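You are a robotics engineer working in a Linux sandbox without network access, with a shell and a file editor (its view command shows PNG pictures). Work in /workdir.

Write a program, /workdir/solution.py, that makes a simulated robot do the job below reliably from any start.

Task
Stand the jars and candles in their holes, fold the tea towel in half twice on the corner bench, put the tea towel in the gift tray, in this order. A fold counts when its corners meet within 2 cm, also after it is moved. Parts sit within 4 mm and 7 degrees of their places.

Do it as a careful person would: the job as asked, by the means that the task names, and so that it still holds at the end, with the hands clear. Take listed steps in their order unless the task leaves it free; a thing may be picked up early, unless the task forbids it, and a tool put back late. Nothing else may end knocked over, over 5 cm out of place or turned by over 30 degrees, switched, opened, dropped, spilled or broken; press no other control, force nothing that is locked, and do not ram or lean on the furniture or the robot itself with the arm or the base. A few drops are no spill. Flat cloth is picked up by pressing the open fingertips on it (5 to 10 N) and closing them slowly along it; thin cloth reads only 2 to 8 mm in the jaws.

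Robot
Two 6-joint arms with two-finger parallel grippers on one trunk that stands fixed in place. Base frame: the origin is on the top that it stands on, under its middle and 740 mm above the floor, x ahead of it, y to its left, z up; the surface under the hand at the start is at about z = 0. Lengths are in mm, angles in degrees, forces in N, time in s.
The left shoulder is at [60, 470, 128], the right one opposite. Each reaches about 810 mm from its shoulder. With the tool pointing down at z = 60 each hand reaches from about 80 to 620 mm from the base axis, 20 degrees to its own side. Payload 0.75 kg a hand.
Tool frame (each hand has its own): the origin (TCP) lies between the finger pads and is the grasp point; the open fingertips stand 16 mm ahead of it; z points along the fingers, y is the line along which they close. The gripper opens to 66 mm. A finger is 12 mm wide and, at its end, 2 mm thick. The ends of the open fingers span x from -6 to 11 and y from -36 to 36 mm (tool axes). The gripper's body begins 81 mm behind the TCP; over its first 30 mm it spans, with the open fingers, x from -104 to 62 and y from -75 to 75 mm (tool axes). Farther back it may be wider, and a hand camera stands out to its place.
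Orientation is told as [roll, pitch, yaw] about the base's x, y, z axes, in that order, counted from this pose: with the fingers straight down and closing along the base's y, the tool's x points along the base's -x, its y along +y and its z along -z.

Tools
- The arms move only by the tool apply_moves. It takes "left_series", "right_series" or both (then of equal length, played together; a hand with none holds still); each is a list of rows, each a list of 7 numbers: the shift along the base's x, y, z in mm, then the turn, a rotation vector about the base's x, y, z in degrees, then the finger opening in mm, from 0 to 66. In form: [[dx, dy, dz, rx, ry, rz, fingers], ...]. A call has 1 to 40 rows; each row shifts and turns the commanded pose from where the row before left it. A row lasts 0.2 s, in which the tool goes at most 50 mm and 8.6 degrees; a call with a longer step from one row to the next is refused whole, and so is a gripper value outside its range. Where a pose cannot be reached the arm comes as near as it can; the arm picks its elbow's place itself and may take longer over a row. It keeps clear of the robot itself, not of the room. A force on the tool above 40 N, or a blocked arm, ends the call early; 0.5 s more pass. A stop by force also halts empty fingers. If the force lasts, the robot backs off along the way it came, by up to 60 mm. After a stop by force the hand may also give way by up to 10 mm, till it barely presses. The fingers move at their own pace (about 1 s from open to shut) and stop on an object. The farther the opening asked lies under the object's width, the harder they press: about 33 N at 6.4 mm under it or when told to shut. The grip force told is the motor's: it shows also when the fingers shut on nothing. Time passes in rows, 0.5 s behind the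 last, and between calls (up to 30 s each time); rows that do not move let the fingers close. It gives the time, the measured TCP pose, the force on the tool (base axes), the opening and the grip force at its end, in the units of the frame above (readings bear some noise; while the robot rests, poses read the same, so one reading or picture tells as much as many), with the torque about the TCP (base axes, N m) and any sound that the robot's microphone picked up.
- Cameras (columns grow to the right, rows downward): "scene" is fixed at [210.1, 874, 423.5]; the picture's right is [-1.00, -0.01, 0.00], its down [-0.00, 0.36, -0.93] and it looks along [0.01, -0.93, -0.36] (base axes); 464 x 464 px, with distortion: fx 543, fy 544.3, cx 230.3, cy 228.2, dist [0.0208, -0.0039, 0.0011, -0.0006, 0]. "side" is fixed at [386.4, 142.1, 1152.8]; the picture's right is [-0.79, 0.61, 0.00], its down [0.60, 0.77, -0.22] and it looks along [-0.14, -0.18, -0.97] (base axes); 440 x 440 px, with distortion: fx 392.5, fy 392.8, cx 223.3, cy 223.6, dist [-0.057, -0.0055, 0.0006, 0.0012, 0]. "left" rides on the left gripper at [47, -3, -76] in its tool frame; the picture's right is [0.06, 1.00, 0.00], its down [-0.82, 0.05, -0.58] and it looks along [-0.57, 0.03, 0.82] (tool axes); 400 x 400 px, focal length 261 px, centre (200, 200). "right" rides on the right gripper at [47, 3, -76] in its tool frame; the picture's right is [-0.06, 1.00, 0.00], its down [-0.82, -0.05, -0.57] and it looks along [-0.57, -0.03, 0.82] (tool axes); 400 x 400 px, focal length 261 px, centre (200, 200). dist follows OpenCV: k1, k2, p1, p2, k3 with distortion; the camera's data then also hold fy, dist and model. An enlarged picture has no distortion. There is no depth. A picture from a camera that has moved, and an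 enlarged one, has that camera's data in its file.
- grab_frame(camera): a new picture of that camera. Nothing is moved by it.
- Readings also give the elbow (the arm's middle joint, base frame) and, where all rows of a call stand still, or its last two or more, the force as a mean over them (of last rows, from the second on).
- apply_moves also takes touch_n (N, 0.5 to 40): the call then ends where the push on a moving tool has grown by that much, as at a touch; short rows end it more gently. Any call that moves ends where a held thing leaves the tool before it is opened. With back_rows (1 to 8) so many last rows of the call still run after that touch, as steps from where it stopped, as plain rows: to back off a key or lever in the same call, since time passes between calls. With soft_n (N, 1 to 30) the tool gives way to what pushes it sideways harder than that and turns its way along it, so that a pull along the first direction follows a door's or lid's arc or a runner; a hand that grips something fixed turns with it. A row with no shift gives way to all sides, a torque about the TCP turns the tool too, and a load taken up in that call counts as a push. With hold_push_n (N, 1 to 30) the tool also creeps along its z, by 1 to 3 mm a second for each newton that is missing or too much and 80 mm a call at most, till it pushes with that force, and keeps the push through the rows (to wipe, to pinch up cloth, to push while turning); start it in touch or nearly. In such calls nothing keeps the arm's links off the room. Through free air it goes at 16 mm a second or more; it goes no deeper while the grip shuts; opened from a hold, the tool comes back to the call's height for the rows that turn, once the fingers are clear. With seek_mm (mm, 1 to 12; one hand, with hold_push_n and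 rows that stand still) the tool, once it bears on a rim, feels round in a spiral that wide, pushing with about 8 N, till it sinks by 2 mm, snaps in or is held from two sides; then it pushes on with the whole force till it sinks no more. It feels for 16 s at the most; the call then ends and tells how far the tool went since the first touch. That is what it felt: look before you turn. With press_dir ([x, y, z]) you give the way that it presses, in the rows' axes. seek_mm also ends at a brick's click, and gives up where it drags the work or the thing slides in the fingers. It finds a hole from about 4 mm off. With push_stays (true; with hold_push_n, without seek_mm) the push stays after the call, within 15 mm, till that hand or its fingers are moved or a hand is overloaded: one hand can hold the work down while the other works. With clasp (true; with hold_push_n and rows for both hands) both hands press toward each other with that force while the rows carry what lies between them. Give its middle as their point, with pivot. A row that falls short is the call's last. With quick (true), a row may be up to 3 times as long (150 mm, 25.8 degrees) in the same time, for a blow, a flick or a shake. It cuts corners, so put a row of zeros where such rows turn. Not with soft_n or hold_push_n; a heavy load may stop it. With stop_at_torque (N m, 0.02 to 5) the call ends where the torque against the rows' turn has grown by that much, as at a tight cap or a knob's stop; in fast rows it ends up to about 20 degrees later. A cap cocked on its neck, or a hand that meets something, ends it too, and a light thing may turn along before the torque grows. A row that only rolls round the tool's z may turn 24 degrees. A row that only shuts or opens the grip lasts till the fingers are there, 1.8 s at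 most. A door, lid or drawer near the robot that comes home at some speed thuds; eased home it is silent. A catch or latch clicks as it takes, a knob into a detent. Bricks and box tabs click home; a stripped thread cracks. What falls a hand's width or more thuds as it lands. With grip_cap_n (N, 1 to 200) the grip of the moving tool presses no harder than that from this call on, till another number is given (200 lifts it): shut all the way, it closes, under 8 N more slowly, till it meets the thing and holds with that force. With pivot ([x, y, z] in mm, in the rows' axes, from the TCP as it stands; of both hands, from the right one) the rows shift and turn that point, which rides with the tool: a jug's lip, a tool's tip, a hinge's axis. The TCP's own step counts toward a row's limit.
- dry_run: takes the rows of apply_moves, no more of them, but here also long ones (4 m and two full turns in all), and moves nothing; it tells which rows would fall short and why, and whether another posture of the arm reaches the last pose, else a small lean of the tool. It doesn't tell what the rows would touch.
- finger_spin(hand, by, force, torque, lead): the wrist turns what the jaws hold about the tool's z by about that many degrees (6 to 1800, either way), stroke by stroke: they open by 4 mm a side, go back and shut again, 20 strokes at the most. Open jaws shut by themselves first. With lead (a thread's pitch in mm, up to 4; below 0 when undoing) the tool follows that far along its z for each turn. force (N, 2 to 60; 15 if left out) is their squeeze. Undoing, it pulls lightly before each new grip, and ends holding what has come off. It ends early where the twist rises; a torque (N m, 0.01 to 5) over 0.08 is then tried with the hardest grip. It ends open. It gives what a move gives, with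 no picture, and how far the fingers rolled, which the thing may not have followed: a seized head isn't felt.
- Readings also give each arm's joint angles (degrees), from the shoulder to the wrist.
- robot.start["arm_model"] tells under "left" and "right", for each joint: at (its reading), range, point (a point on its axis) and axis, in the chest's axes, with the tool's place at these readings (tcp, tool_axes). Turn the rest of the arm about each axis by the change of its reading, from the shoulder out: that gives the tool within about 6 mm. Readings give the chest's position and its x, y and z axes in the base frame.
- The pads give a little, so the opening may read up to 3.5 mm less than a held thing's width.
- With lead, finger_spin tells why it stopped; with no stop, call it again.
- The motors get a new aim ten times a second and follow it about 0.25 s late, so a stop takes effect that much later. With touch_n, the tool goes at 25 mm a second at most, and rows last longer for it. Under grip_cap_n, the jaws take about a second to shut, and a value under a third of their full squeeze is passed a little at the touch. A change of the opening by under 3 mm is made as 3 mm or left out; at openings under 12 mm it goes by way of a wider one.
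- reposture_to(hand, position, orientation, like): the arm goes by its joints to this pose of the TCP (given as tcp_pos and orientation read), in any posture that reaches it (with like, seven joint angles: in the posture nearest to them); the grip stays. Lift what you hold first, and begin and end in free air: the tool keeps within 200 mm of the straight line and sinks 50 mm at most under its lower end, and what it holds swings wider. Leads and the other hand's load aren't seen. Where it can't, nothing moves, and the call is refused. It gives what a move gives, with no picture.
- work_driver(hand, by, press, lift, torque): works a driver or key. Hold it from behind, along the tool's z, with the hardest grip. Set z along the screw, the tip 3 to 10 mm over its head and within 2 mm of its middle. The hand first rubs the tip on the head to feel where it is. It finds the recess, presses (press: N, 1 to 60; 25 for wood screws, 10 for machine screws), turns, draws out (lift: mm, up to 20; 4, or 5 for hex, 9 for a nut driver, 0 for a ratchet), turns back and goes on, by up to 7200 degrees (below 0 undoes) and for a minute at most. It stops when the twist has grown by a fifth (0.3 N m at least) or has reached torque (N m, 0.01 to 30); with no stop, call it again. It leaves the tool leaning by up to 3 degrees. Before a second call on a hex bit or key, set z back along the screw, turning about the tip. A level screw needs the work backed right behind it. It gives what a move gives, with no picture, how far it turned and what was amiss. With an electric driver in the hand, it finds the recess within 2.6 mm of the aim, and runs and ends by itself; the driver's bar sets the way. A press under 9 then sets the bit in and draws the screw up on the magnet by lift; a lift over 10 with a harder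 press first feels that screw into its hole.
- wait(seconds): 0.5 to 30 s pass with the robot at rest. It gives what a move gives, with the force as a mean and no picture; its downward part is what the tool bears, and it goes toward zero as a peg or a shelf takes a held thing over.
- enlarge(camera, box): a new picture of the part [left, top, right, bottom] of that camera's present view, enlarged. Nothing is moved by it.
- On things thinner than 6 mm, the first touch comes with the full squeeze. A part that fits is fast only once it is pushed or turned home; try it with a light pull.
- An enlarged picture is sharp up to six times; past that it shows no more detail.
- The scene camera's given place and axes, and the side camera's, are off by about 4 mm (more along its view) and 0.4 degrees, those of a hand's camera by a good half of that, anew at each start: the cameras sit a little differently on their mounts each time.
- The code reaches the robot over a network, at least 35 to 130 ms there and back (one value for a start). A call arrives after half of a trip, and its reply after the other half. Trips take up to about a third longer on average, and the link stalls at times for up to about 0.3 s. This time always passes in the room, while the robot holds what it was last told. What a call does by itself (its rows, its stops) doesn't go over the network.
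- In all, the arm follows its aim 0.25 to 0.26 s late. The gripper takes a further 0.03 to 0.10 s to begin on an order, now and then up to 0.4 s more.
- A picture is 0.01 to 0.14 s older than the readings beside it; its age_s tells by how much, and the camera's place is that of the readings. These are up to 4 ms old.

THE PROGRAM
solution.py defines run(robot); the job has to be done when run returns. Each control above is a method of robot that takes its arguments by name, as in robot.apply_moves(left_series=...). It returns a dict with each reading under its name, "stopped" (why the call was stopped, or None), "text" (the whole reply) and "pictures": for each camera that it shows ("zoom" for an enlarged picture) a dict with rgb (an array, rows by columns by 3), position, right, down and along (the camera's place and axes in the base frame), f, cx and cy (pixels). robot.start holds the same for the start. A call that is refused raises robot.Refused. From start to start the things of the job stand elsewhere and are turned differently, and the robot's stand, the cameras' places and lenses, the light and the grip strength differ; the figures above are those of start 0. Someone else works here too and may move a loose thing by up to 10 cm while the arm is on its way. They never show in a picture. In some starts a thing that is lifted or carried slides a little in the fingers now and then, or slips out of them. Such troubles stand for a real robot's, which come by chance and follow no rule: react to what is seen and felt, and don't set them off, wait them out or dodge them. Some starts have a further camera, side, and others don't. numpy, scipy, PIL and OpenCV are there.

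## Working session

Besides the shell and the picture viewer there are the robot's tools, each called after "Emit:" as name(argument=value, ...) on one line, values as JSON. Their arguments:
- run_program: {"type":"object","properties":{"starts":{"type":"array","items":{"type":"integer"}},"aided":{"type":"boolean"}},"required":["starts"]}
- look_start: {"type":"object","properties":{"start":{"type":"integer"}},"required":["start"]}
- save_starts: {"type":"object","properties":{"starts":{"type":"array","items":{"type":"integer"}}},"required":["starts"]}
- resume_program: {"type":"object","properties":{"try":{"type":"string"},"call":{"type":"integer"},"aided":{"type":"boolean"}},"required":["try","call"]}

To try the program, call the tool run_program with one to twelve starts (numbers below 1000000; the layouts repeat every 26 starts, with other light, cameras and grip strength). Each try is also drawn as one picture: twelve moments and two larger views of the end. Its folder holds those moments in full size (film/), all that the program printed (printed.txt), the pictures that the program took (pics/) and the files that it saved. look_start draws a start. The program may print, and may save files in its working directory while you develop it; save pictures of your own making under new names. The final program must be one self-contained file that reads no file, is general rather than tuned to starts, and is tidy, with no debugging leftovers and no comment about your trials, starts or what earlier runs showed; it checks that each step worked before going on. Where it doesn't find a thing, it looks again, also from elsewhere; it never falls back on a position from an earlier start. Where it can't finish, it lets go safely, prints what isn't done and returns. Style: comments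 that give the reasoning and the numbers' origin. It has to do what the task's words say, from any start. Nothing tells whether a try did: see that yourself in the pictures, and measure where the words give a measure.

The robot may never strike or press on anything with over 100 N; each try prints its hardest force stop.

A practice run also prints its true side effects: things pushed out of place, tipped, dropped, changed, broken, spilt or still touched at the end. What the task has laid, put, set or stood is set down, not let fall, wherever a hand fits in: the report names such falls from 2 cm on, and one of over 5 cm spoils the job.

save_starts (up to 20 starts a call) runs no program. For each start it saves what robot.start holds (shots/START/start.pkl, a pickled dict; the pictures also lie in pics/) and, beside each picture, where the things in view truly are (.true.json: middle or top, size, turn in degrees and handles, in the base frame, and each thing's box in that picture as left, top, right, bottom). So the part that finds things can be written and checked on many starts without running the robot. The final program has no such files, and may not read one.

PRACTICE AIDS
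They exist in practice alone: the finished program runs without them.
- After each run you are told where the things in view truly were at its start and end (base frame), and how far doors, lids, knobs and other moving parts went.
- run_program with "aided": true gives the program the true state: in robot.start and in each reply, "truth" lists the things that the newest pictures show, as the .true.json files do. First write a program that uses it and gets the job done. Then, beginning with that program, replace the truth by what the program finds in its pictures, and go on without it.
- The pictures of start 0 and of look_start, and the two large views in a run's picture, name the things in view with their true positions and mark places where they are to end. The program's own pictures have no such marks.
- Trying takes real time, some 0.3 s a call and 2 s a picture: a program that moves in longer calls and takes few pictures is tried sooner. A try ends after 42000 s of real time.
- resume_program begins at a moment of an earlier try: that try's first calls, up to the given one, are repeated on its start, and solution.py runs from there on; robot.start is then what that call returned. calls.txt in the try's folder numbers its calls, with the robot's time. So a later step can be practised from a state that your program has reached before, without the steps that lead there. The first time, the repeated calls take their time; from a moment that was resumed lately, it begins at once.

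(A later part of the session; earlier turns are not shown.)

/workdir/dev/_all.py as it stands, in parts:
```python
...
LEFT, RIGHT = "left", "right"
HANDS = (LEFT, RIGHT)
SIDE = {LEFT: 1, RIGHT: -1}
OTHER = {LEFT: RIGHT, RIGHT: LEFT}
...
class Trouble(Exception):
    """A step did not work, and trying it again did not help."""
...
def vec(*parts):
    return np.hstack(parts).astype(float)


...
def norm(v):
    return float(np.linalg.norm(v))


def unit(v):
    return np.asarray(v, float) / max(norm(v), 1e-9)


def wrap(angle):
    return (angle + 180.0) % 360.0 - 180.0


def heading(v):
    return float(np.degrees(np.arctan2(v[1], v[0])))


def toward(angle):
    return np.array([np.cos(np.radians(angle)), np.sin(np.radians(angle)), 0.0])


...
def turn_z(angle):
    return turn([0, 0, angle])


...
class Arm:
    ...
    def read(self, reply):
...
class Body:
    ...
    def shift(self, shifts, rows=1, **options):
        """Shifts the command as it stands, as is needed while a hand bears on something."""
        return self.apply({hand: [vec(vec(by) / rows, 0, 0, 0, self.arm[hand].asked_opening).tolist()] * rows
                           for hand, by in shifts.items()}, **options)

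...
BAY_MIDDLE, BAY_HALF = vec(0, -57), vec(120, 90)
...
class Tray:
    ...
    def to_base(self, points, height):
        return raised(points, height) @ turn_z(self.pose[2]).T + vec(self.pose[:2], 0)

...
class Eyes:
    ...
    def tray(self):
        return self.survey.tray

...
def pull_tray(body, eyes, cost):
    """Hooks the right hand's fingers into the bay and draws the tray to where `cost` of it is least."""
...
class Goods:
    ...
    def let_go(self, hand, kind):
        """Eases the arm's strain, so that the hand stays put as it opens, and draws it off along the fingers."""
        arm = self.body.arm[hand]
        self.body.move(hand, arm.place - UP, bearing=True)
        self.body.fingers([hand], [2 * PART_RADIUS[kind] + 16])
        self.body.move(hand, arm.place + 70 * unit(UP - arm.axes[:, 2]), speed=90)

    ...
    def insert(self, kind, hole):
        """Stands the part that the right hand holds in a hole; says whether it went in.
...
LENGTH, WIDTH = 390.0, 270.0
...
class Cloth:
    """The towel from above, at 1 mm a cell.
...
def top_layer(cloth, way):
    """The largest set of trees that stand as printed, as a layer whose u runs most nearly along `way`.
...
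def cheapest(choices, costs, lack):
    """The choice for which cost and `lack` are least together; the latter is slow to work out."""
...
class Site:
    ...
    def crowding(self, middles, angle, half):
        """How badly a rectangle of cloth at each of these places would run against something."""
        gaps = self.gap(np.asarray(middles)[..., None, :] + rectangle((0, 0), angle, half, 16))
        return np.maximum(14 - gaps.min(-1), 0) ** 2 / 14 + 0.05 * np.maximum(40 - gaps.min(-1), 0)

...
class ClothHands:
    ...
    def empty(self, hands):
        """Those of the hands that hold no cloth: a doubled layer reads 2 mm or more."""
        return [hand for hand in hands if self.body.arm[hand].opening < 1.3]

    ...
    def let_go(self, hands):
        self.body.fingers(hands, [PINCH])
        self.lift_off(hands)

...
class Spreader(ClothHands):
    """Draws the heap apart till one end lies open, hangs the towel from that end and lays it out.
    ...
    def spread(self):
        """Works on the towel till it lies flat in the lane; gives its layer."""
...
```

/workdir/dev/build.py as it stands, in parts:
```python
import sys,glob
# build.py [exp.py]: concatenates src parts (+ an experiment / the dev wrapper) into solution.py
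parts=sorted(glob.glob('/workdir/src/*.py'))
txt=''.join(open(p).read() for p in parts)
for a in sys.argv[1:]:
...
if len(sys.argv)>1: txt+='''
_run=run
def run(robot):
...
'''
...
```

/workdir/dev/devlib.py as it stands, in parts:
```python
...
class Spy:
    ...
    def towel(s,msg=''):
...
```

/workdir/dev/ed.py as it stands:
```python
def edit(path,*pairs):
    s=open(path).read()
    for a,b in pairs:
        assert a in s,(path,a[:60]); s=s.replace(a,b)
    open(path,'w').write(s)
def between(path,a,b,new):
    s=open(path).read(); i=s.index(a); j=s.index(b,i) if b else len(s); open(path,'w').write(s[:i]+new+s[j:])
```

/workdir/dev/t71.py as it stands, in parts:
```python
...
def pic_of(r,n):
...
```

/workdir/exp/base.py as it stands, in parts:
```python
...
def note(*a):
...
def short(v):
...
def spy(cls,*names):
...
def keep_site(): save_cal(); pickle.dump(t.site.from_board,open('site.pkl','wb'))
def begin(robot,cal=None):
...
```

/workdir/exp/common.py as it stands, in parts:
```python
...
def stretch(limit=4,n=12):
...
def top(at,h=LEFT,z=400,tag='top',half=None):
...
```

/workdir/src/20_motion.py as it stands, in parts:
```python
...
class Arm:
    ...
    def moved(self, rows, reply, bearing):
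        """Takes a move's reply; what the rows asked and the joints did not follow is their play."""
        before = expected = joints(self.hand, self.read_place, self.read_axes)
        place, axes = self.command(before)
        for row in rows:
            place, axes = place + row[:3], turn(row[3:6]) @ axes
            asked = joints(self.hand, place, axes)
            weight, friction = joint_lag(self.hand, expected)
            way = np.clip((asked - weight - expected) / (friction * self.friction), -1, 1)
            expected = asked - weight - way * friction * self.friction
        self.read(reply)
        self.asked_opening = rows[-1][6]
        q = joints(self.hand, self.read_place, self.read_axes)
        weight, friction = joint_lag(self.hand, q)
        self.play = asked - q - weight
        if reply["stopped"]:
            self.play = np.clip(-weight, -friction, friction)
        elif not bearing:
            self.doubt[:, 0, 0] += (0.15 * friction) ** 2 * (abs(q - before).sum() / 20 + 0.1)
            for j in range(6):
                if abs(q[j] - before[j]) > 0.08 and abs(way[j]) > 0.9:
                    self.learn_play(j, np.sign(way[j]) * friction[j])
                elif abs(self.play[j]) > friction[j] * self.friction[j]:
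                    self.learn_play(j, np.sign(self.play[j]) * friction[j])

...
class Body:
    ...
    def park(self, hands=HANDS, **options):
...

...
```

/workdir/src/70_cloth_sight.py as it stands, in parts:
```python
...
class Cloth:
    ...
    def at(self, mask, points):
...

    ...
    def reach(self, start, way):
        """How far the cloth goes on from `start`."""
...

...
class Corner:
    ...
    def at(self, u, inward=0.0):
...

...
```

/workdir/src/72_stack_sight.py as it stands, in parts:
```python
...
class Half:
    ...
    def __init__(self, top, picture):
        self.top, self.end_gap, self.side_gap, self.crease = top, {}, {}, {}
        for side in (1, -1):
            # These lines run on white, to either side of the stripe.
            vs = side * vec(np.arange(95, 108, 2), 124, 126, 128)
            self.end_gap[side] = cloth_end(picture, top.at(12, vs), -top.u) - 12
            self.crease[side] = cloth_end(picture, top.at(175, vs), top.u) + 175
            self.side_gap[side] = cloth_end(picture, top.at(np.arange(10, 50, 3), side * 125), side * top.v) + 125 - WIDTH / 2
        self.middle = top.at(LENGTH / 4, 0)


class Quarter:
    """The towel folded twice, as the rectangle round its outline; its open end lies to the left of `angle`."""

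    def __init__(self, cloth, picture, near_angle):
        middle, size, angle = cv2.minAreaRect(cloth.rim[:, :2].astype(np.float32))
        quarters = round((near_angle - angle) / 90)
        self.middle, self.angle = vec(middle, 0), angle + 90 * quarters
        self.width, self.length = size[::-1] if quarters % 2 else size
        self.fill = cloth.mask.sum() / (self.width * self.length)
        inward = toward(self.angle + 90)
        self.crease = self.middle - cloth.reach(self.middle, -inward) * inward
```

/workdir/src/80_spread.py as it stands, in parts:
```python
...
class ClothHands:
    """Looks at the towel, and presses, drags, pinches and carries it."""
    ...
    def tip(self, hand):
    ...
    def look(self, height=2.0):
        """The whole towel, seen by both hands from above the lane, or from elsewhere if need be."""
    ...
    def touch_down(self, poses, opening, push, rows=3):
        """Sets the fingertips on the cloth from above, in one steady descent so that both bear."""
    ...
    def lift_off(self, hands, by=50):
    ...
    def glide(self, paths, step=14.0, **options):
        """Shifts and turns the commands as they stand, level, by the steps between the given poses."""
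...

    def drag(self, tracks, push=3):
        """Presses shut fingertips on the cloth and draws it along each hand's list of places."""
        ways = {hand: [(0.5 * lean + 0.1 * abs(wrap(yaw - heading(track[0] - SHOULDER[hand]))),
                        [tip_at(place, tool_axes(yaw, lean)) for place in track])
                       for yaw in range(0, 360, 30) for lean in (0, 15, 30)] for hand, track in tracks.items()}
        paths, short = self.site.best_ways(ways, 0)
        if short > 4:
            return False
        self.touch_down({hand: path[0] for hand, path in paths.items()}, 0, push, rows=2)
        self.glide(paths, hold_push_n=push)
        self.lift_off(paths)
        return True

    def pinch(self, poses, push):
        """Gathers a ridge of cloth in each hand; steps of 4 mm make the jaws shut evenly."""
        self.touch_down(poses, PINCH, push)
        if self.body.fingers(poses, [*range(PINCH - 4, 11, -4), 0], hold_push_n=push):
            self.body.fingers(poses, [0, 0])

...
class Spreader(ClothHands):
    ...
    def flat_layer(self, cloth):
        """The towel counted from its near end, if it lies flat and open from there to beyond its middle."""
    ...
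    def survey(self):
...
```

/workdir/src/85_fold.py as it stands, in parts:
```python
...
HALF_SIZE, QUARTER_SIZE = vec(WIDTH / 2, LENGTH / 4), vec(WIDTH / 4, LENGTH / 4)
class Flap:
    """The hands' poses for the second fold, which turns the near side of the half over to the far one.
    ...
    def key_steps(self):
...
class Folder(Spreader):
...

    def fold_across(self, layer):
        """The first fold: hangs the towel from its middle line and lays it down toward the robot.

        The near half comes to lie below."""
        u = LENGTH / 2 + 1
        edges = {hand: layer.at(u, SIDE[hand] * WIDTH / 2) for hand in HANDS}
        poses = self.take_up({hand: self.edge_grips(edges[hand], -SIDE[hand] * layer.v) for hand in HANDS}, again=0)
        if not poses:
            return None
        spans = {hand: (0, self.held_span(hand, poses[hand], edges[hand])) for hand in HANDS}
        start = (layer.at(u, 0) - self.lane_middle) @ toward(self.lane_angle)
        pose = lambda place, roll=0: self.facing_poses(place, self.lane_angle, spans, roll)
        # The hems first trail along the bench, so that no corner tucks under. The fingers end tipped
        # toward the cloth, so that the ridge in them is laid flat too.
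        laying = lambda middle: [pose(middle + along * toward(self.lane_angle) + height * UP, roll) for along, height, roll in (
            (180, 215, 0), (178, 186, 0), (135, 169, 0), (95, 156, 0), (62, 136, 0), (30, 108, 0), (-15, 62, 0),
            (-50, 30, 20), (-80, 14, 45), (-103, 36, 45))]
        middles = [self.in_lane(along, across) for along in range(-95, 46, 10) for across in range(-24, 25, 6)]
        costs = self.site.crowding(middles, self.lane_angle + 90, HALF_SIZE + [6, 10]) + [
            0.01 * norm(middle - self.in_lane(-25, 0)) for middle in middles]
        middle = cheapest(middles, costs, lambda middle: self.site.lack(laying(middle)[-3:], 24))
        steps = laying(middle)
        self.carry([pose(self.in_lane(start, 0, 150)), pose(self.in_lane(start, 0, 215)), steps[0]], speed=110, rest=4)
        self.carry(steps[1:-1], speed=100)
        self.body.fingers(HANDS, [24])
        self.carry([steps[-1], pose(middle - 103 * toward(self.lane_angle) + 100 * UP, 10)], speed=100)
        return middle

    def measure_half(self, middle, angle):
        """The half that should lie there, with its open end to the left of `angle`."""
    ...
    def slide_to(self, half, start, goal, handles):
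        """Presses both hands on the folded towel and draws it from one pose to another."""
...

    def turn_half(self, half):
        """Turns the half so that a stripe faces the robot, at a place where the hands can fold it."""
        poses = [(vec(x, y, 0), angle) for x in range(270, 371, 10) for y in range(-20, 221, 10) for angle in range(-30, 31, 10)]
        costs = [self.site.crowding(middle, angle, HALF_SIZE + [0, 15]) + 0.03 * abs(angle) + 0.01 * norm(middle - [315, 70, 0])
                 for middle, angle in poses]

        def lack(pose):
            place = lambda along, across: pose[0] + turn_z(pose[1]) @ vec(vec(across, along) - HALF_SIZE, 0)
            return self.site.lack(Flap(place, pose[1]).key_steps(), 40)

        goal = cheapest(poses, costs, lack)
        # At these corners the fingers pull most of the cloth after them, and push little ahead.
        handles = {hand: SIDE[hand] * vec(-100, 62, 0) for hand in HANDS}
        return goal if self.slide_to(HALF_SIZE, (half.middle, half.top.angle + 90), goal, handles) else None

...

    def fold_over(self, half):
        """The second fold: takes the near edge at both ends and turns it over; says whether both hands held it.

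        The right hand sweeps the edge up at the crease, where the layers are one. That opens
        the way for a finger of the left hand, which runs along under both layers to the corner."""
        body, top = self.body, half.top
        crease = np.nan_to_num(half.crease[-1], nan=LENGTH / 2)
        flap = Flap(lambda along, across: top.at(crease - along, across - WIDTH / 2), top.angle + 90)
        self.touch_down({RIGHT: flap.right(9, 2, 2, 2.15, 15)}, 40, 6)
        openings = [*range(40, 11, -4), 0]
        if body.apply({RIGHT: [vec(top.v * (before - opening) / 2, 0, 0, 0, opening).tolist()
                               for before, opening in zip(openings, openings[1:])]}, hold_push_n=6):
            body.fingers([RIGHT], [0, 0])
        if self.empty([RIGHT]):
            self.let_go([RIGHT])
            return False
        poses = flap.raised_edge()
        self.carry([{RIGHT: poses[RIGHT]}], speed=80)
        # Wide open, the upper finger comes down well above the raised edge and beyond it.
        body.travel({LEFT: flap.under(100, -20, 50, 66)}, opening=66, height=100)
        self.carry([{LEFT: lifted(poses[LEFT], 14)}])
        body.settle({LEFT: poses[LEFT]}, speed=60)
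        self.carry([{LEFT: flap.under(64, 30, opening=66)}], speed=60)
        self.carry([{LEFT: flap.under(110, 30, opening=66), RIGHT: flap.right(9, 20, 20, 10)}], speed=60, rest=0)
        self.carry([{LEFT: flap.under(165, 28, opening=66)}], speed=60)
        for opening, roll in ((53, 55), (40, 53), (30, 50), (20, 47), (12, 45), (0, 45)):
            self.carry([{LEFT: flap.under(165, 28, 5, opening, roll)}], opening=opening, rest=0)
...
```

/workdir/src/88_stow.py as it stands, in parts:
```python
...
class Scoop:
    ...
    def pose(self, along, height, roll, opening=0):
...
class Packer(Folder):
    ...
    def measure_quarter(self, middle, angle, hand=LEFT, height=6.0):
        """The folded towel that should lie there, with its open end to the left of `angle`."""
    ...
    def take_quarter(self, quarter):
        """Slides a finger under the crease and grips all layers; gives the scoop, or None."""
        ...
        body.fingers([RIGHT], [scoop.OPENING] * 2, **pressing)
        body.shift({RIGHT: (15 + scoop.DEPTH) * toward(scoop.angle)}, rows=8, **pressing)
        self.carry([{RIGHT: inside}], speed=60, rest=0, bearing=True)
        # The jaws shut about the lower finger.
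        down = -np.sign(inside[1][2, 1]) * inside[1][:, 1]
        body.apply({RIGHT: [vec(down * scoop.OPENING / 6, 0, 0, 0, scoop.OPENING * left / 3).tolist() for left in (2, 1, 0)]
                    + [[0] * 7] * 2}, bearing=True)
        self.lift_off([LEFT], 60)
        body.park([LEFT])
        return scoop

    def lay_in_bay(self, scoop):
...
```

```bash
cd /workdir && cat > dev/t75.py <<'EOF'
import re,glob,numpy as np,sys
def C(l): return np.array([list(map(int,m)) for m in re.findall(r'\((-?\d+),(-?\d+),(-?\d+)\)',l)][-4:],float)
def off(c):
    d=(c[3]-c[0])[:2]/np.linalg.norm((c[3]-c[0])[:2])+(c[2]-c[1])[:2]/np.linalg.norm((c[2]-c[1])[:2]); d/=np.linalg.norm(d)
    return ((c[0]+c[3]-c[1]-c[2])[:2]/2)@d, np.linalg.norm(c[3]-c[0]),np.linalg.norm(c[2]-c[1])
for f in sorted(glob.glob('/workdir/runs/*/notes.txt')):
    L=open(f).read().split('\n'); last=None
    for l in L:
        if ' LOOK ' in l and 'gaps' in l: last=l
        if ' HALF ' in l and last and 'gaps' in l:
            a,b=C(last),C(l); print(f.split('/')[3],'flat %.0f (w %.0f %.0f)'%off(a),'half %.0f (w %.0f %.0f)'%off(b),a.astype(int).tolist(),l.split('gaps')[1][:10]); last=None
EOF
python3 dev/t75.py; sed -n '/^class Layer/,/^def open_corners/p' src/70_cloth_sight.py | head -120
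```

```text
089_start15 flat -84 (w 258 269) half -3 (w 255 256) [[554, 139, 1], [208, 126, 4], [206, -143, 1], [459, -101, 3]]  [24, 44, 
089_start24 flat 31 (w 269 267) half 17 (w 273 270) [[469, 209, 1], [233, 232, 3], [220, -35, 1], [498, -58, 3]]  [16, 36, 
089_start3 flat -63 (w 229 269) half -9 (w 271 259) [[530, 180, 12], [196, 160, 2], [233, -106, 1], [467, -40, 1]]  [134, 50,
089_start7 flat -90 (w 269 271) half -19 (w 275 232) [[530, 162, 1], [181, 135, 3], [189, -136, 1], [429, -87, 1]]  [56, 26, 
090_start7 flat -90 (w 269 271) half -9 (w 269 272) [[530, 162, 1], [181, 135, 3], [189, -136, 1], [429, -87, 1]]  [13, 10, 
093_start10 flat -11 (w 250 269) half -36 (w 265 258) [[451, 279, 4], [218, 279, 1], [215, 10, 3], [450, 29, 3]]  [43, 33, 
093_start15 flat -71 (w 259 271) half -16 (w 263 272) [[527, 146, 1], [209, 128, 4], [201, -143, 1], [458, -104, 3]]  [13, 21, 
093_start3 flat -68 (w 272 274) half -4 (w 274 275) [[454, 244, 1], [215, 174, 1], [257, -97, 1], [419, -26, 1]]  [9, 5, 27
093_start7 flat -36 (w 275 269) half -9 (w 274 270) [[468, 171, 1], [200, 154, 3], [193, -115, 1], [430, -101, 1]]  [15, 7, 2
class Layer:
    """A flat stretch of the towel in its own measures: u from one end, v from its middle line."""

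    def __init__(self, own, places):
        self.own, self.places = own, places
        a, b = own - own.mean(0), (places - places.mean(0))[:, :2]
        self.angle = heading(((a * b).sum(), (a[:, 0] * b[:, 1] - a[:, 1] * b[:, 0]).sum()))
        self.u, self.v = toward(self.angle), toward(self.angle + 90)
        # The weave shears by a few degrees; that is allowed for as far as the trees tell of it.
        rigid = np.array([self.u, self.v])
        self.weave = rigid + np.linalg.solve(a.T @ a + 2000 * np.eye(2), a.T @ (raised(b, 0) - a @ rigid))
        self.origin = places.mean(0) - own.mean(0) @ self.weave
        self.misfit = places - self.origin - own @ self.weave

    def counted_from(self, u):
        return Layer(self.own - [u, 0], self.places)

    def at(self, u, v):
        """Where that point of the cloth lies, going mostly by the trees nearest to it."""
        own = np.stack(np.broadcast_arrays(u, v), -1)
        weights = (((own[..., None, :] - self.own) ** 2).sum(-1) + 30 ** 2) ** -2.0
        return self.origin + own @ self.weave + weights @ self.misfit / weights.sum(-1)[..., None]


def top_layer(cloth, way):
    """The largest set of trees that stand as printed, as a layer whose u runs most nearly along `way`.

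    Its first column is taken for the towel's first."""
    trees = cloth.trees()
    places = np.array([place for place, _ in trees])
    pitch = vec(np.diff(TREE_COLUMNS)[0], np.diff(TREE_ROWS)[0])
    best = []
    for first, (_, angle) in enumerate(trees):
        alike = np.array([abs(wrap(other - angle)) < 15 for _, other in trees])
        grid, across = {first: np.zeros(2)}, angle
        # Grown from tree to neighbouring tree, so that a slight bend does not add up.
        for _ in range(6):
            for known, new in product(list(grid), np.flatnonzero(alike)):
                step = (places[new] - places[known]) @ np.array([toward(across - 90), toward(across)]).T
                cells = np.round(step / pitch)
                if new not in grid and abs(cells).max() == 1 and norm(step - cells * pitch) < 6 + 2 * (len(grid) < 2):
                    grid[new] = grid[known] + cells
            if len(grid) > 1:
                across = Layer(np.array(list(grid.values())) * pitch, places[list(grid)]).angle + 90
        best = max(best, list(grid.items()), key=len)
    if len(best) < 2:
        return None
    cells, places = np.array([cell for _, cell in best]), places[[index for index, _ in best]]
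    cells -= cells.min(0)
    if cells[:, 1].max() > 2:
        return None

    def stripes_shown(layer):
        return sum(cloth.at(cloth.red, layer.at(np.arange(10, 180, 5), side * (WIDTH / 2 - STRIPE_INSET))).mean()
                   for side in (1, -1))

    sign = np.sign(Layer(cells * pitch, places).u @ way)
    us = TREE_COLUMNS[0] + (sign * cells[:, 0] - (sign * cells[:, 0]).min()) * pitch[0]
    return max((Layer(np.c_[us, sign * TREE_ROWS[cells[:, 1].astype(int) + row]], places)
                for row in range(3 - int(cells[:, 1].max()))), key=stripes_shown)
```

```bash
cd /workdir && cat > dev/t76.py <<'EOF'
from t71 import *
from t75 import C,off
import re
for f in sorted(glob.glob('/workdir/runs/*/notes.txt')):
    L=open(f).read().split('\n'); last=None; r=f.split('/')[3]
    if len(sys.argv)>1 and r[:3] not in sys.argv[1:]: continue
    for l in L:
        if ' LOOK ' in l and 'gaps' in l: last=l
        if ' HALF ' in l and last and 'gaps' in l:
            ns=eval(re.search(r'LOOK (\[[^\]]*\])',last).group(1)); last=None
            cloth=Cloth([pic_of(r,n)[0] for n in ns],2.0); y=top_layer(cloth,toward(0)); out=''
            cols=sorted(set(y.own[:,0])); mids=[]; dirs=[]
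            for u in cols:
                k=y.own[:,0]==u
                if k.sum()>=2: p=np.polyfit(y.own[k,1],y.places[k,:2],1); dirs.append(heading(p[0])-90)
                else: dirs.append(np.nan)
                mids.append((y.places[k]-np.outer(y.own[k,1],y.weave[1])).mean(0))
            ua=[heading(b-a) for a,b in zip(mids,mids[1:])]
            print(r,'half %.0f'%off(C(l))[0],'shear %.1f'%(heading(y.weave[0])-heading(y.weave[1])+90),'n',len(y.own),'u-dirs',np.round(ua,1),'v-dirs',np.round(dirs,1))
EOF
sed -i 's/^for f in sorted(glob/for f in [] if __name__!="__main__" else sorted(glob/' dev/t75.py; python3 dev/build.py; cd dev; python3 t76.py
```

```text
089_start15 half -3 shear 2.1 n 15 u-dirs [2.2 2.  1.6 0.4] v-dirs [-1.6 -1.2 -1.  -0.6  1.4]
089_start24 half 17 shear -0.2 n 14 u-dirs [-5.4 -5.1 -4.7 -4.1] v-dirs [-3.9 -4.4 -4.5 -4.6 -6.1]
089_start3 half -9 shear -0.2 n 12 u-dirs [11.6 11.  10.  10.9] v-dirs [10.5 11.7 11.8  9.2  nan]
089_start7 half -19 shear 1.0 n 15 u-dirs [5.5 4.5 3.5 2.1] v-dirs [2.8 2.9 2.8 2.6 3.2]
090_start7 half -9 shear 1.0 n 15 u-dirs [5.6 4.4 3.5 2. ] v-dirs [2.8 2.9 2.8 2.5 3.1]
093_start10 half -36 shear 4.0 n 10 u-dirs [ 0.1 -0.2 -0.8] v-dirs [-3.8 -4.1 -4.8  nan]
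093_start15 half -16 shear 2.9 n 15 u-dirs [0.9 0.5 1.  0.2] v-dirs [-3.4 -3.  -2.8 -2.2 -0.2]
093_start3 half -4 shear 0.7 n 13 u-dirs [10.8 11.7 11.4 10.4] v-dirs [10.1 10.8 11.  11.1  nan]
093_start7 half -9 shear 1.5 n 15 u-dirs [ 2.7  1.5  0.4 -0.9] v-dirs [-1.  -0.7 -0.8 -0.6 -0.2]
```

```bash
cd /workdir
cat > /tmp/e1.py <<'EOF'
import sys; sys.path.insert(0,'dev')
from ed import *
edit('src/70_cloth_sight.py',("""        self.misfit = places - self.origin - own @ self.weave
""","""        self.misfit = places - self.origin - own @ self.weave
        self.shear = wrap(heading(self.weave[0]) - heading(self.weave[1]) + 90)
"""))
edit('src/80_spread.py',('''    def drag(self, tracks, push=3):
        """Presses shut fingertips on the cloth and draws it along each hand's list of places."""
''','''    def press_on(self, tracks, push):
        """Presses shut fingertips on the first of each hand's places; gives poses for them all, or None."""
'''),
('''        if short > 4:
            return False
        self.touch_down({hand: path[0] for hand, path in paths.items()}, 0, push, rows=2)
        self.glide(paths, hold_push_n=push)
        self.lift_off(paths)
        return True
''','''        if short > 4:
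            return None
        self.touch_down({hand: path[0] for hand, path in paths.items()}, 0, push, rows=2)
        return paths

    def drag(self, tracks, push=3):
        """Draws the cloth along each hand's list of places; says whether they were within reach."""
        if paths := self.press_on(tracks, push):
            self.glide(paths, hold_push_n=push)
            self.lift_off(paths)
        return bool(paths)
'''))
edit('src/85_fold.py',('''    def fold_across(self, layer):''','''    def stretch(self, spots, by):
        """Presses the two hands on these spots and moves them apart by that much, as measured."""
        out = {hand: unit(spots[hand] - spots[OTHER[hand]]) for hand in HANDS}
        if not self.press_on({hand: [spots[hand], spots[hand] + by / 2 * out[hand]] for hand in HANDS}, 5):
            return
        goals = {hand: self.tip(hand) @ out[hand] + by / 2 for hand in HANDS}
        for _ in range(4):
            left = {hand: max(goals[hand] - self.tip(hand) @ out[hand], 0) for hand in HANDS}
            if sum(left.values()) < 1:
                break
            self.body.shift({hand: left[hand] * out[hand] for hand in HANDS}, rows=3, hold_push_n=5)
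        self.lift_off(HANDS)

    def fold_across(self, layer):'''))
EOF
python3 /tmp/e1.py; grep -n "FLAT" runs/093_start{7,15,10,3}/notes.txt
cat > exp/n4.py <<'EOF'
def run(robot):
    begin(robot,'093')
    layer=t.flat_layer(t.survey()); first=layer.shear
    _lo=ClothHands.lift_off
    def lo(self,*a,**k): note('tips',round(norm(t.tip(LEFT)-t.tip(RIGHT)),1),L.force,R.force); _lo(self,*a,**k)
    _td=ClothHands.touch_down
    def td(self,*a,**k): _td(self,*a,**k); note('tips0',round(norm(t.tip(LEFT)-t.tip(RIGHT)),1),L.force,R.force)
    ClothHands.lift_off=lo; ClothHands.touch_down=td
    for k in range(4):
        off=np.radians(layer.shear*250+first*140); note('shear %.2f offset %.1f'%(layer.shear,off),short(layer))
        if abs(off)<3.5 or k==3: break
        s=np.sign(off); near,far=layer.at(20,s*115),layer.at(270,-s*115)
        t.stretch({LEFT:near,RIGHT:far} if s>0 else {LEFT:far,RIGHT:near},0.68*abs(off)+2)
        layer=t.flat_layer(t.look())
    m=t.fold_across(layer)
    if m is not None: t.measure_half(m,t.lane_angle-90)
EOF
python3 dev/build.py exp/base.py exp/n4.py
```

```text
runs/093_start7/notes.txt:17:#335 t523 FLAT Layer(194,20,0)a0.5n15 [320.  20.   0.] 0.0 65.03366846465688
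runs/093_start15/notes.txt:16:#334 t517 FLAT Layer(190,-4,0)a-0.1n15 [320.   0.   0.] 0.0 45.53846153846155
runs/093_start10/notes.txt:23:#430 t730 FLAT Layer(218,147,0)a-1.9n10 [320. 152.   0.] -2.0 -1.419538761880915
runs/093_start3/notes.txt:18:#384 t581 FLAT Layer(228,39,0)a11.0n13 [320.  92.   0.] 0.0 43.53846153846155
```

Emit:
resume_program(try="093_start15", call=334, aided=true)

```text
start 15: the program ran to its end; ended at 623 s after 55 calls; force stops 0; side effects: none; picture: runs/101_start15/film.png
truly, at the start (base frame, mm): gift tray middle [385.0, -463.0, 12.0], turned -112.0 degrees; jam jar middle [306.0, 294.0, 33.0], turned -90.0 degrees; jam jar middle [388.0, 305.0, 33.0], turned 83.0 degrees; jam jar middle [420.0, 224.0, 33.0], turned 87.0 degrees; beeswax candle middle [482.0, 265.0, 41.0], turned -106.0 degrees; beeswax candle middle [368.0, 247.0, 41.0], turned 40.0 degrees; beeswax candle middle [466.0, 350.0, 35.0], turned -143.0 degrees; tea towel middle [417.0, -98.0, 22.0], its own corners [[440.0, 14.0, 2.0], [373.0, -111.0, 1.0], [432.0, -214.0, 1.0], [514.0, -32.0, 1.0]], 22% lying open; corner bench top [350.0, -72.0, 0.0], turned -90.0 degrees; gift tray top [332.0, -441.0, 6.0], turned -112.0 degrees; plywood goods board middle [380.0, 262.0, 5.0], turned -90.0 degrees; green t-shirt middle [429.0, 460.0, 35.0], its own corners (two of the hem, then the upper outer ends) [[331.0, 438.0, 2.0], [421.0, 425.0, 1.0], [500.0, 389.0, 1.0], [394.0, 558.0, 1.0]], the middle of its top edge [526.0, 499.0, 8.0], 22% lying open
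truly, at the end (base frame, mm): gift tray middle [385.0, -462.0, 12.0], turned -112.0 degrees; jam jar middle [526.0, -440.0, 33.0], turned 158.0 degrees; jam jar middle [469.0, -579.0, 33.0], turned -106.0 degrees; jam jar middle [498.0, -509.0, 33.0], turned 1.0 degrees; beeswax candle middle [443.0, -486.0, 41.0], turned 130.0 degrees; beeswax candle middle [414.0, -556.0, 41.0], turned -88.0 degrees; beeswax candle middle [471.0, -417.0, 41.0], turned 73.0 degrees; tea towel middle [312.0, -2.0, 2.0], its own corners [[403.0, 137.0, 5.0], [402.0, 138.0, 1.0], [403.0, -139.0, 1.0], [407.0, -132.0, 1.0]], 52% lying open; corner bench top [350.0, -72.0, 0.0], turned -90.0 degrees; gift tray top [332.0, -441.0, 6.0], turned -112.0 degrees; plywood goods board middle [380.0, 262.0, 5.0], turned -90.0 degrees
```

```bash
cd /workdir && cat runs/101_start15/notes.txt | cut -c1-200
```

```text
#5 t520 LOOK [1, 2, 3, 4] (527,146,1) (209,128,4) (201,-143,1) (458,-104,3) gaps [318, 259, 259, 271, 435, 340]
#5 t520 shear 2.96 offset 20.2 Layer(190,-4,0)a-0.1n15
#9 t532 tips0 326.6 [-0.9 -0.5  9.7] [0.3 1.3 7.5]
#11 t534 tips 343.2 [ 4.1 -7.1  7.4] [-5.3 -2.6  5.5]
#17 t542 LOOK [5, 6, 7, 8] (528,141,1) (205,135,4) (201,-142,1) (462,-110,3) gaps [323, 262, 259, 277, 432, 355]
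#17 t542 shear 0.06 offset 7.5 Layer(189,1,0)a-1.2n15
#21 t553 tips0 339.2 [ 1.9 -3.4  7.4] [ 3.8  1.5 10.9]
#24 t556 tips 345.8 [ 4.7 -7.3  8.5] [-4.7 -1.   5.9]
#30 t563 LOOK [9, 10, 11, 12] (528,141,1) (202,141,4) (199,-136,1) (461,-109,3) gaps [326, 263, 258, 277, 430, 359]
#30 t563 shear -0.42 offset 5.4 Layer(187,5,0)a-1.8n15
#34 t574 tips0 340.2 [ 1.  -0.5 10. ] [-1.9 -2.   9.4]
#37 t578 tips 345.4 [ 3.8 -5.8  7.7] [-7.7 -4.1  4.9]
#43 t585 LOOK [13, 14, 15, 16] (528,141,1) (200,145,4) (194,-131,1) (459,-107,3) gaps [328, 266, 257, 276, 430, 361]
#43 t585 shear -0.65 offset 4.4 Layer(183,11,0)a-2.4n15
#47 t595 tips0 221.0 [ 0.8  1.8 12.8] [ 1.4  4.3 10. ]
#48 t603 tips 219.9 [-0.7  1.9  9.3] [-3.1 -1.6  9.3]
#55 t623 HALF [17] Half(299,-2,0)a-180 e0/0 s4/2 c196/196 (403,137,5) (402,138,1) (403,-139,1) (407,-132,1) gaps [4, 8, 269, 277, 276, 270]
```

```bash
cd /workdir && cat runs/09[0-9]*/log.txt | grep "TEXT" | sed 's/[0-9.-]\+/N/g' | cut -c1-330 | sort | uniq -c | sort -rn | head -20; sed -n '/^class Cloth/,/^class Corner/p' src/70_cloth_sight.py | head -90
```

```text
     59    TEXT ["stopped in row N (right hand): the force on the tool changed by as much as was asked; the commanded pose now lies on the row's line, as far along as the tool got"]
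     24    TEXT ['right hand out of reach, approached as far as the arm can: row N (row N: the arm is stretched; short by N mm and N degrees)']
     11    TEXT ['right hand out of reach, approached as far as the arm can: row N (row N: joint N at its end (N is at the shoulder); short by N mm and N degrees)']
     11    TEXT ['heard: thud']
      6    TEXT ['left hand out of reach, approached as far as the arm can: row N (row N: joint N at its end (N is at the shoulder); short by N mm and N degrees)']
      5    TEXT ['stopped in row N (left hand): the held thing left the tool; the commanded pose is now the measured one']
      3    TEXT ['stopped in row N (right hand): the held thing left the tool; the commanded pose is now the measured one']
      2    TEXT ['left hand out of reach, approached as far as the arm can: row N (row N: the arm is stretched; short by N mm and N degrees)']
      1    TEXT ['heard: thud', 'stopped in row N (right hand): the held thing left the tool; the commanded pose is now the measured one']
      1    TEXT ['heard: thud', 'stopped in row N (left hand): the held thing left the tool; the commanded pose is now the measured one']
      1    TEXT ["left hand out of reach, approached as far as the arm can: row N (row N: the arm can't take that pose from this posture; short by N mm and N degrees)"]
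class Cloth:
    """The towel from above, at 1 mm a cell.

    Each cell comes from the picture that shows it finest, or from the `favoured` hand's if that shows it."""

    plan = Plan((20, -620), (640, 480), 1.0)

    def __init__(self, pictures, height=2.0, favoured=None):
        colours, best = np.zeros(self.plan.shape + (3,), np.float32), np.zeros(self.plan.shape)
        for picture in pictures:
            if not hasattr(picture, "drawn"):
                offset = self.plan.points(height) - picture.lens.place
                drawn, seen = cloth_colours(picture, self.plan, height)
                picture.drawn = drawn, seen * picture.lens.focal * abs(offset[..., 2]) / (offset ** 2).sum(2)
            fineness = picture.drawn[1] * (100 if picture.hand == favoured else 1)
            colours[fineness > best] = picture.drawn[0][fineness > best]
            best = np.maximum(best, fineness)
        self.pictures = pictures
        self.seen = best > 0
        self.whiteness, red, green = colours[..., 0], colours[..., 1] > 0, colours[..., 2] > 0
        white = grow(shrink(self.whiteness > 0.5, 1), 1)
        ink = (red | green) & grow(white, 20)
        whole = pieces(grow(shrink(shrink(grow(white | ink, 5), 5), 2), 2), 2000)
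        whole = max(whole, key=lambda piece: min((piece & ink).sum(), (piece & white).sum()), default=white & False)
        self.mask = ndimage.binary_fill_holes(whole)
        self.red, self.ink = red & grow(self.mask, 2), ink & grow(self.mask, 2)

    def at(self, mask, points):
        return sample(mask.astype(np.float32), self.plan.cell(points))

    def distance(self, points):
        return sample(distance_to(self.mask), self.plan.cell(points), 200.0)

    @property
    def middle(self):
        return vec(self.plan.xy[self.mask].mean(0), 0)

    @property
    def rim(self):
        return raised(self.plan.place(border(self.mask)), 0)

    def farthest_from(self, place):
        rim = self.rim
        return rim[np.linalg.norm(rim - place, axis=1).argmax()]

    @property
    def span(self):
        end = self.farthest_from(self.middle)
        return norm(self.farthest_from(end) - end)

    @property
    def whole(self):
        return self.mask.any() and not (grow(self.mask, 5) & ~self.seen).any()

    def stripes(self):
        """The red that has smooth sides, as a tree has not, or is longer than a tree."""
        found = np.zeros_like(self.red)
        for piece in pieces(self.red, 150):
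            cells = np.argwhere(piece).astype(np.float32)
            _, sides, _ = cv2.minAreaRect(cells)
            thick = distance_to(~piece).max()
            if max(sides) > 58 or (max(sides) > 26 and thick < 8 and len(cells) > 1.45 * thick * max(sides)):
                found |= piece
        return found

    def trees(self):
        """Place and heading of each tree that shows whole and undistorted, so on flat cloth."""
        stencil = Plan((-45, -45), (45, 45), 0.5)
        shape = cv2.fillPoly(np.zeros(stencil.shape, np.float32), [stencil.cell(TREE).round().astype(np.int32)], 1)
        found = []
        for piece in pieces(self.ink, 0.7 * TREE_AREA):
            points = self.plan.xy[piece]
            if len(points) > 1.5 * TREE_AREA:
                continue
            middle = points.mean(0)
            inside = lambda angle: sample(shape, stencil.cell((points - middle) @ turn_z(angle)[:2, :2])).sum()
            angle = max(range(0, 360, 6), key=inside)
            angle = max(range(angle - 4, angle + 5), key=inside)
            if inside(angle) > 0.7 * (len(points) + TREE_AREA - inside(angle)):
                found.append((vec(middle, 0), angle))
        return found

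    def trace_stripe(self, start, way):
        """The stripe's middle line in steps of 5 mm, as far as it is even and nearly straight."""
        line, offsets, red = [start], np.arange(-12, 12.1, 0.5), self.red.astype(np.float32)
        while len(line) < LENGTH / 5:
            ahead, across = line[-1] + 5 * way, np.cross(UP, way)
            runs, _ = ndimage.label(sample(red, self.plan.cell(ahead + offsets[:, None] * across)) > 0.5)
            run = offsets[runs == runs[len(runs) // 2]]
            if not runs[len(runs) // 2] or abs(np.ptp(run) - STRIPE_WIDTH) > 3.5 or abs(run.mean()) > 2:
```

```bash
cd /workdir && for f in runs/09[35]*/log.txt runs/10*/log.txt; do grep -B1 "out of reach" $f | grep -v "^--" | paste - - | sed 's/ F\[.*TEXT//; s/hand out of reach, approached as far as the arm can//; s/apply//' | cut -c1-210 | sed "s/^/$(echo $f | cut -d/ -f2 | sed s/_start/./) /"; done | head -40
```

```text
093.10 #349 t=531.3  left_s=24 right_=24 l [442.5, 235.6, 106.1] [3.8, -9.5, -64.9] ['right : row 22 (row 22: the arm is stretched; short by 10.0 mm and 0.0 degrees)']
093.10 #365 t=572.2  left_s=4 right_=4 l [512.5, 259.2, 69.5] [-0.5, -11.0, -93.5] ['right : row 4 (row 4: the arm is stretched; short by 18.0 mm and 0.0 degrees)']
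093.10 #380 t=610.7  left_s=4 right_=4 l [511.9, 257.3, 54.4] [-0.8, -11.1, -93.8] ['right : row 3 (row 3: the arm is stretched; short by 8.0 mm and 0.0 degrees)']
093.10 #395 t=649.6  left_s=4 right_=4 l [511.3, 257.9, 71.0] [-0.6, -11.1, -93.7] ['right : row 4 (row 4: the arm is stretched; short by 18.0 mm and 0.0 degrees)']
093.10 #410 t=688.1  left_s=4 right_=4 l [512.3, 259.5, 51.2] [-0.8, -10.8, -93.6] ['right : row 3 (row 3: the arm is stretched; short by 9.0 mm and 0.0 degrees)']
093.10 #425 t=725.0  left_s=4 right_=4 l [511.4, 260.1, 71.7] [-0.8, -10.8, -93.3] ['right : row 4 (row 4: the arm is stretched; short by 10.0 mm and 0.0 degrees)']
093.10 #458 t=811.4  left_s=4 right_=4 l [508.3, 255.2, 36.5] [-0.9, -10.8, -93.5] ['right : row 2 (row 2: joint 2 at its end (1 is at the shoulder); short by 10.0 mm and 0.0 degrees)']
093.10 #464 t=823.9  left_s=24 right_=24 l [481.6, 262.2, 108.9] [1.9, -8.1, -88.1] ['right : row 22 (row 22: the arm is stretched; short by 4.0 mm and 0.0 degrees)']
093.10 #469 t=837.9  left_s=4 right_=4 l [474.8, 261.9, 44.1] [-0.6, -8.3, -89.0] ['right : row 4 (row 4: joint 2 at its end (1 is at the shoulder); short by 13.0 mm and 0.0 degrees)']
093.10 #473 t=851.4  left_s=4 right_=4 l [511.1, 257.9, 70.7] [-0.5, -11.1, -93.6] ['right : row 4 (row 4: the arm is stretched; short by 18.0 mm and 0.0 degrees)']
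093.10 #474 t=853.2  left_s=20 right_=20 l [465.4, 237.8, 187.3] [8.4, -2.9, -111.2] ['right : row 6 (row 6: the arm is stretched; short by 9.0 mm and 4.0 degrees)']
093.10 #528 t=979.8  left_s=4 right_=4 l [512.0, 258.6, 59.1] [0.0, -11.2, -93.7] ['right : row 3 (row 3: the arm is stretched; short by 14.0 mm and 0.0 degrees)']
093.15 #352 t=575.8  left_s=4 right_=4 l [251.8, 93.0, 72.8] [-0.1, 0.4, -31.0] ['right : row 4 (row 4: the arm is stretched; short by 9.0 mm and 0.0 degrees)']
093.15 #360 t=589.1  left_s=4 l [489.6, 75.4, 31.3] [5.2, 1.1, 80.7] ['left : row 2 (row 2: joint 2 at its end (1 is at the shoulder); short by 9.0 mm and 0.0 degrees)']
093.15 #368 t=602.8  left_s=4 l [490.0, 71.3, 55.4] [3.5, 2.5, 79.5] ['left : row 3 (row 3: the arm is stretched; short by 18.0 mm and 0.0 degrees)']
093.15 #376 t=616.4  left_s=4 l [490.8, 70.0, 44.7] [3.4, 2.0, 79.1] ['left : row 2 (row 2: the arm is stretched; short by 8.0 mm and 0.0 degrees)']
093.15 #398 t=654.1  left_s=15 right_=15 l [263.3, 125.6, 50.1] [37.5, -24.3, -119.7] ["left : row 3 (row 3: the arm can't take that pose from this posture; short by 19.0 mm and 7.0 degrees)"]
093.15 #399 t=655.1  left_s=21 right_=21 l [269.2, 123.3, 53.8] [36.6, -24.3, -119.6] ['left : row 1 (row 1: joint 4 at its end (1 is at the shoulder); short by 5.0 mm and 2.0 degrees)']
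093.15 #400 t=656.5  left_s=10 right_=10 l [270.4, 122.1, 55.5] [35.7, -24.4, -119.0] ['left : row 1 (row 1: joint 4 at its end (1 is at the shoulder); short by 19.0 mm and 7.0 degrees)']
093.15 #402 t=665.8  left_s=22 right_=22 l [471.4, 60.4, 209.5] [-46.0, -11.3, -37.6] ['left : row 8 (row 8: joint 6 at its end (1 is at the shoulder); short by 8.0 mm and 5.0 degrees)']
093.15 #417 t=692.0  left_s=19 l [345.9, 247.9, 258.4] [-10.9, -3.3, -37.3] ['left : row 14 (row 14: joint 6 at its end (1 is at the shoulder); short by 15.0 mm and 6.0 degrees)']
093.15 #423 t=709.2  right_=14 left_s=14 l [344.6, 250.4, 258.9] [-10.6, -3.1, -36.6] ['left : row 2 (row 2: joint 6 at its end (1 is at the shoulder); short by 4.0 mm and 2.0 degrees)']
093.16 #435 t=716.2  left_s=4 right_=4 l [519.5, 224.1, 75.2] [0.1, -14.6, -93.2] ['right : row 4 (row 4: the arm is stretched; short by 9.0 mm and 0.0 degrees)']
093.16 #481 t=829.4  left_s=23 right_=23 l [519.8, 223.4, 114.5] [-0.1, -14.5, -93.5] ['right : row 2 (row 2: the arm is stretched; short by 11.0 mm and 0.0 degrees)']
093.16 #484 t=831.3  left_s=19 right_=19 l [520.0, 223.3, 173.7] [2.3, -15.4, -93.9] ['right : row 2 (row 2: the arm is stretched; short by 20.0 mm and 1.0 degrees)']
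093.19 #396 t=664.3  right_=4 r [448.1, -56.3, 59.3] [-0.3, 12.9, 104.1] ['right : row 3 (row 3: the arm is stretched; short by 6.0 mm and 0.0 degrees)']
093.24 #320 t=550.9  left_s=4 right_=4 l [509.4, 239.6, 76.5] [-1.5, -14.8, -88.7] ['right : row 4 (row 4: the arm is stretched; short by 10.0 mm and 0.0 degrees)']
093.24 #335 t=591.7  left_s=4 right_=4 l [510.2, 240.7, 76.7] [-1.8, -14.7, -88.8] ['right : row 4 (row 4: the arm is stretched; short by 10.0 mm and 0.0 degrees)']
093.24 #350 t=632.3  left_s=4 right_=4 l [509.9, 234.0, 58.0] [-2.0, -14.8, -88.9] ['right : row 3 (row 3: the arm is stretched; short by 18.0 mm and 0.0 degrees)']
093.24 #365 t=672.2  left_s=4 right_=4 l [509.7, 242.1, 61.2] [-1.5, -15.3, -89.2] ['right : row 3 (row 3: joint 2 at its end (1 is at the shoulder); short by 18.0 mm and 0.0 degrees)']
093.24 #380 t=712.2  left_s=4 right_=4 l [482.7, 219.1, 76.7] [-1.3, -14.7, -89.1] ['right : row 4 (row 4: the arm is stretched; short by 19.0 mm and 0.0 degrees)']
093.24 #395 t=752.4  left_s=4 right_=4 l [517.8, 207.3, 74.0] [-1.8, -14.7, -95.0] ['right : row 4 (row 4: the arm is stretched; short by 17.0 mm and 0.0 degrees)']
093.24 #410 t=791.5  left_s=4 right_=4 l [517.3, 195.8, 56.2] [-1.7, -14.7, -94.7] ['right : row 3 (row 3: the arm is stretched; short by 14.0 mm and 0.0 degrees)']
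093.24 #425 t=835.4  left_s=4 right_=4 l [486.5, 215.5, 74.1] [-1.8, -14.9, -93.1] ['right : row 4 (row 4: the arm is stretched; short by 15.0 mm and 0.0 degrees)']
093.3 #379 t=575.8  left_s=4 right_=4 l [506.3, 207.7, 76.2] [-1.5, -15.8, -90.0] ['right : row 4 (row 4: the arm is stretched; short by 14.0 mm and 0.0 degrees)']
095.16 #345 t=535.9  right_=19 r [545.1, -248.7, 162.4] [-10.4, 1.1, -16.3] ['right : row 14 (row 14: the arm is stretched; short by 10.0 mm and 2.0 degrees)']
095.16 #443 t=668.1  right_=12 r [427.4, -159.7, 167.0] [-2.2, 21.2, 37.4] ['right : row 6 (row 6: joint 5 at its end (1 is at the shoulder); short by 3.0 mm and 4.0 degrees)']
095.16 #448 t=676.1  right_=25 r [416.8, -154.4, 116.7] [-0.1, 31.3, 63.5] ['right : row 2 (row 2: joint 5 at its end (1 is at the shoulder); short by 26.0 mm and 1.0 degrees)']
095.24 #132 t=228.9  right_=33 r [166.9, 39.0, 153.1] [-0.8, 0.1, -97.4] ['right : row 29 (row 29: joint 6 at its end (1 is at the shoulder); short by 14.0 mm and 2.0 degrees)']
095.24 #133 t=232.0  right_=18 r [172.9, 37.4, 83.4] [-1.3, 2.3, -98.7] ['right : row 12 (row 12: joint 6 at its end (1 is at the shoulder); short by 7.0 mm and 1.0 degrees)']
```

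```bash
cd /workdir && cat > /tmp/e1.py <<'EOF'
import sys; sys.path.insert(0,'dev')
from ed import *
edit('src/20_motion.py',('''        if reply["stopped"]:
            self.play''','''        if reply["stopped"] or f"{self.hand} hand out of reach" in reply["text"]:
            self.play'''))
P='src/85_fold.py'
edit(P,('''    def fold_across(self, layer):''','''    def unshear(self, layer):
        """Takes out the shear by which the towel's ends would miss each other; gives its layer, or None.

        The weave keeps a shear even as it hangs. A pull along the shorter diagonal undoes it
        between the fingers; the first 4 mm of the pull spring back."""
        first, far = layer.shear, layer.own[:, 0].max() - 15
        for _ in range(3):
            miss = np.radians(first * LENGTH + (layer.shear - first) * (far - 20))
            if abs(miss) < 6:
                break
            hand = LEFT if miss > 0 else RIGHT
            self.stretch({hand: layer.at(20, 115 * SIDE[hand]), OTHER[hand]: layer.at(far, -115 * SIDE[hand])},
                         4 + 0.85 * abs(miss))
            if not (layer := self.flat_layer(self.look())):
                break
        return layer

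    def fold_across(self, layer):'''))
between(P,'    def turn_half(self','    def fold_over(self','''    def flap_lack(self, middle, angle):
        """How far the hands fall short of making the second fold on a half that lies so."""
        def place(along, across):
            return middle + turn_z(angle) @ vec(vec(across, along) - HALF_SIZE, 0)

        return self.site.lack(Flap(place, angle).key_steps(), 40)

    def turn_half(self, half):
        """Turns the half so that a stripe faces the robot, at a place where the hands can fold it; gives it, or None."""
        poses = [(vec(x, y, 0), angle) for x in range(270, 371, 10) for y in range(-20, 221, 10) for angle in range(-30, 31, 5)]
        costs = [self.site.crowding(middle, angle, HALF_SIZE + [0, 15]) + 0.03 * abs(angle - 5) + 0.01 * norm(middle - [315, 60, 0])
                 for middle, angle in poses]
        goal = cheapest(poses, costs, lambda pose: max(self.flap_lack(pose[0], pose[1] + off) for off in (-6, 6)))
        # At these corners the fingers pull most of the cloth after them, and push little ahead.
        handles = {hand: SIDE[hand] * vec(-100, 62, 0) for hand in HANDS}
        for _ in range(3):
            start = half.middle, half.top.angle + 90
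            slid = self.slide_to(HALF_SIZE, start, goal, handles)
            half = self.measure_half(*(goal if slid else start))
            if not half or self.flap_lack(half.middle, half.top.angle + 90) < 4:
                return half
        return None

    def fold_once(self):
        """Spreads the towel, folds it in half and turns it for the second fold; gives the half if it is neat."""
        layer = self.unshear(self.spread())
        middle = layer and self.fold_across(layer)
        half = middle is not None and self.measure_half(middle, self.lane_angle - 90)
        half = half and half.neat and self.turn_half(half)
        return half if half and half.neat else None

''')
edit('src/72_stack_sight.py',('''        self.middle = top.at(LENGTH / 4, 0)
''','''        self.middle = top.at(LENGTH / 4, 0)
        # A lower layer that ends short is hidden, but then the crease lies beyond the middle.
        misses = [*self.end_gap.values(), *self.side_gap.values(), *(2 * abs(u - LENGTH / 2 - 1) for u in self.crease.values())]
        self.neat = len(top.own) >= 7 and np.nanmax(misses) < 14
'''),
('''        self.crease = self.middle - cloth.reach(self.middle, -inward) * inward
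''','''        self.crease = self.middle - cloth.reach(self.middle, -inward) * inward
        # Layers that miss each other by 2 cm make the outline 1 cm larger than that of a neat towel.
        self.neat = abs(self.width - 142) < 10 and abs(self.length - 201) < 11 and self.fill > 0.88
'''))
edit('src/88_stow.py',('''        body.park([LEFT])
        return scoop
''','''        if self.empty([RIGHT]):
            self.let_go([RIGHT])
            return None
        body.park([LEFT])
        return scoop
'''))
EOF
python3 /tmp/e1.py
cat > exp/k5.py <<'EOF'
def run(robot):
    try:
        begin(robot)
        _sp=Spreader.spread
        def sp(self):
            y=_sp(self); note('FLAT',short(y),'shear %.1f'%y.shear); keep_site(); return y
        Spreader.spread=sp
        spy(Folder,'stretch','fold_across','fold_over'); spy(Spreader,'hang_out','widen','pull_apart','shake_out')
        for k in range(3):
            if half:=t.fold_once(): break
        else: raise Trouble('no half')
        for k in range(2):
            if t.fold_over(half): break
            half=t.measure_half(half.middle,half.top.angle+90)
        else: raise Trouble('no quarter')
        q=t.measure_quarter(half.top.at(LENGTH/4,WIDTH/4),half.top.angle+90)
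        if not q.neat: raise Trouble('bad quarter')
        bay=t.lay_in_bay(t.take_quarter(q))
        t.measure_quarter(e.tray.to_base(BAY_MIDDLE,0),bay.angle-90,RIGHT,12.0)
        pull_tray(b,e,lambda tray:norm((tray.pose-home)[:2])); note('TRAY BACK',home.round(),e.tray.pose.round())
        t.measure_quarter(e.tray.to_base(BAY_MIDDLE,0),bay.angle-90,RIGHT,12.0)
    except Trouble as x: note('TROUBLE',x); print(x)
EOF
grep -n "spy(" exp/base.py; python3 dev/build.py exp/base.py exp/k5.py
```

```text
39:def spy(cls,*names):
56:spy(Goods,'stand_up','wick_up','inspect')
57:spy(Packer,'take_quarter','lay_in_bay')
```

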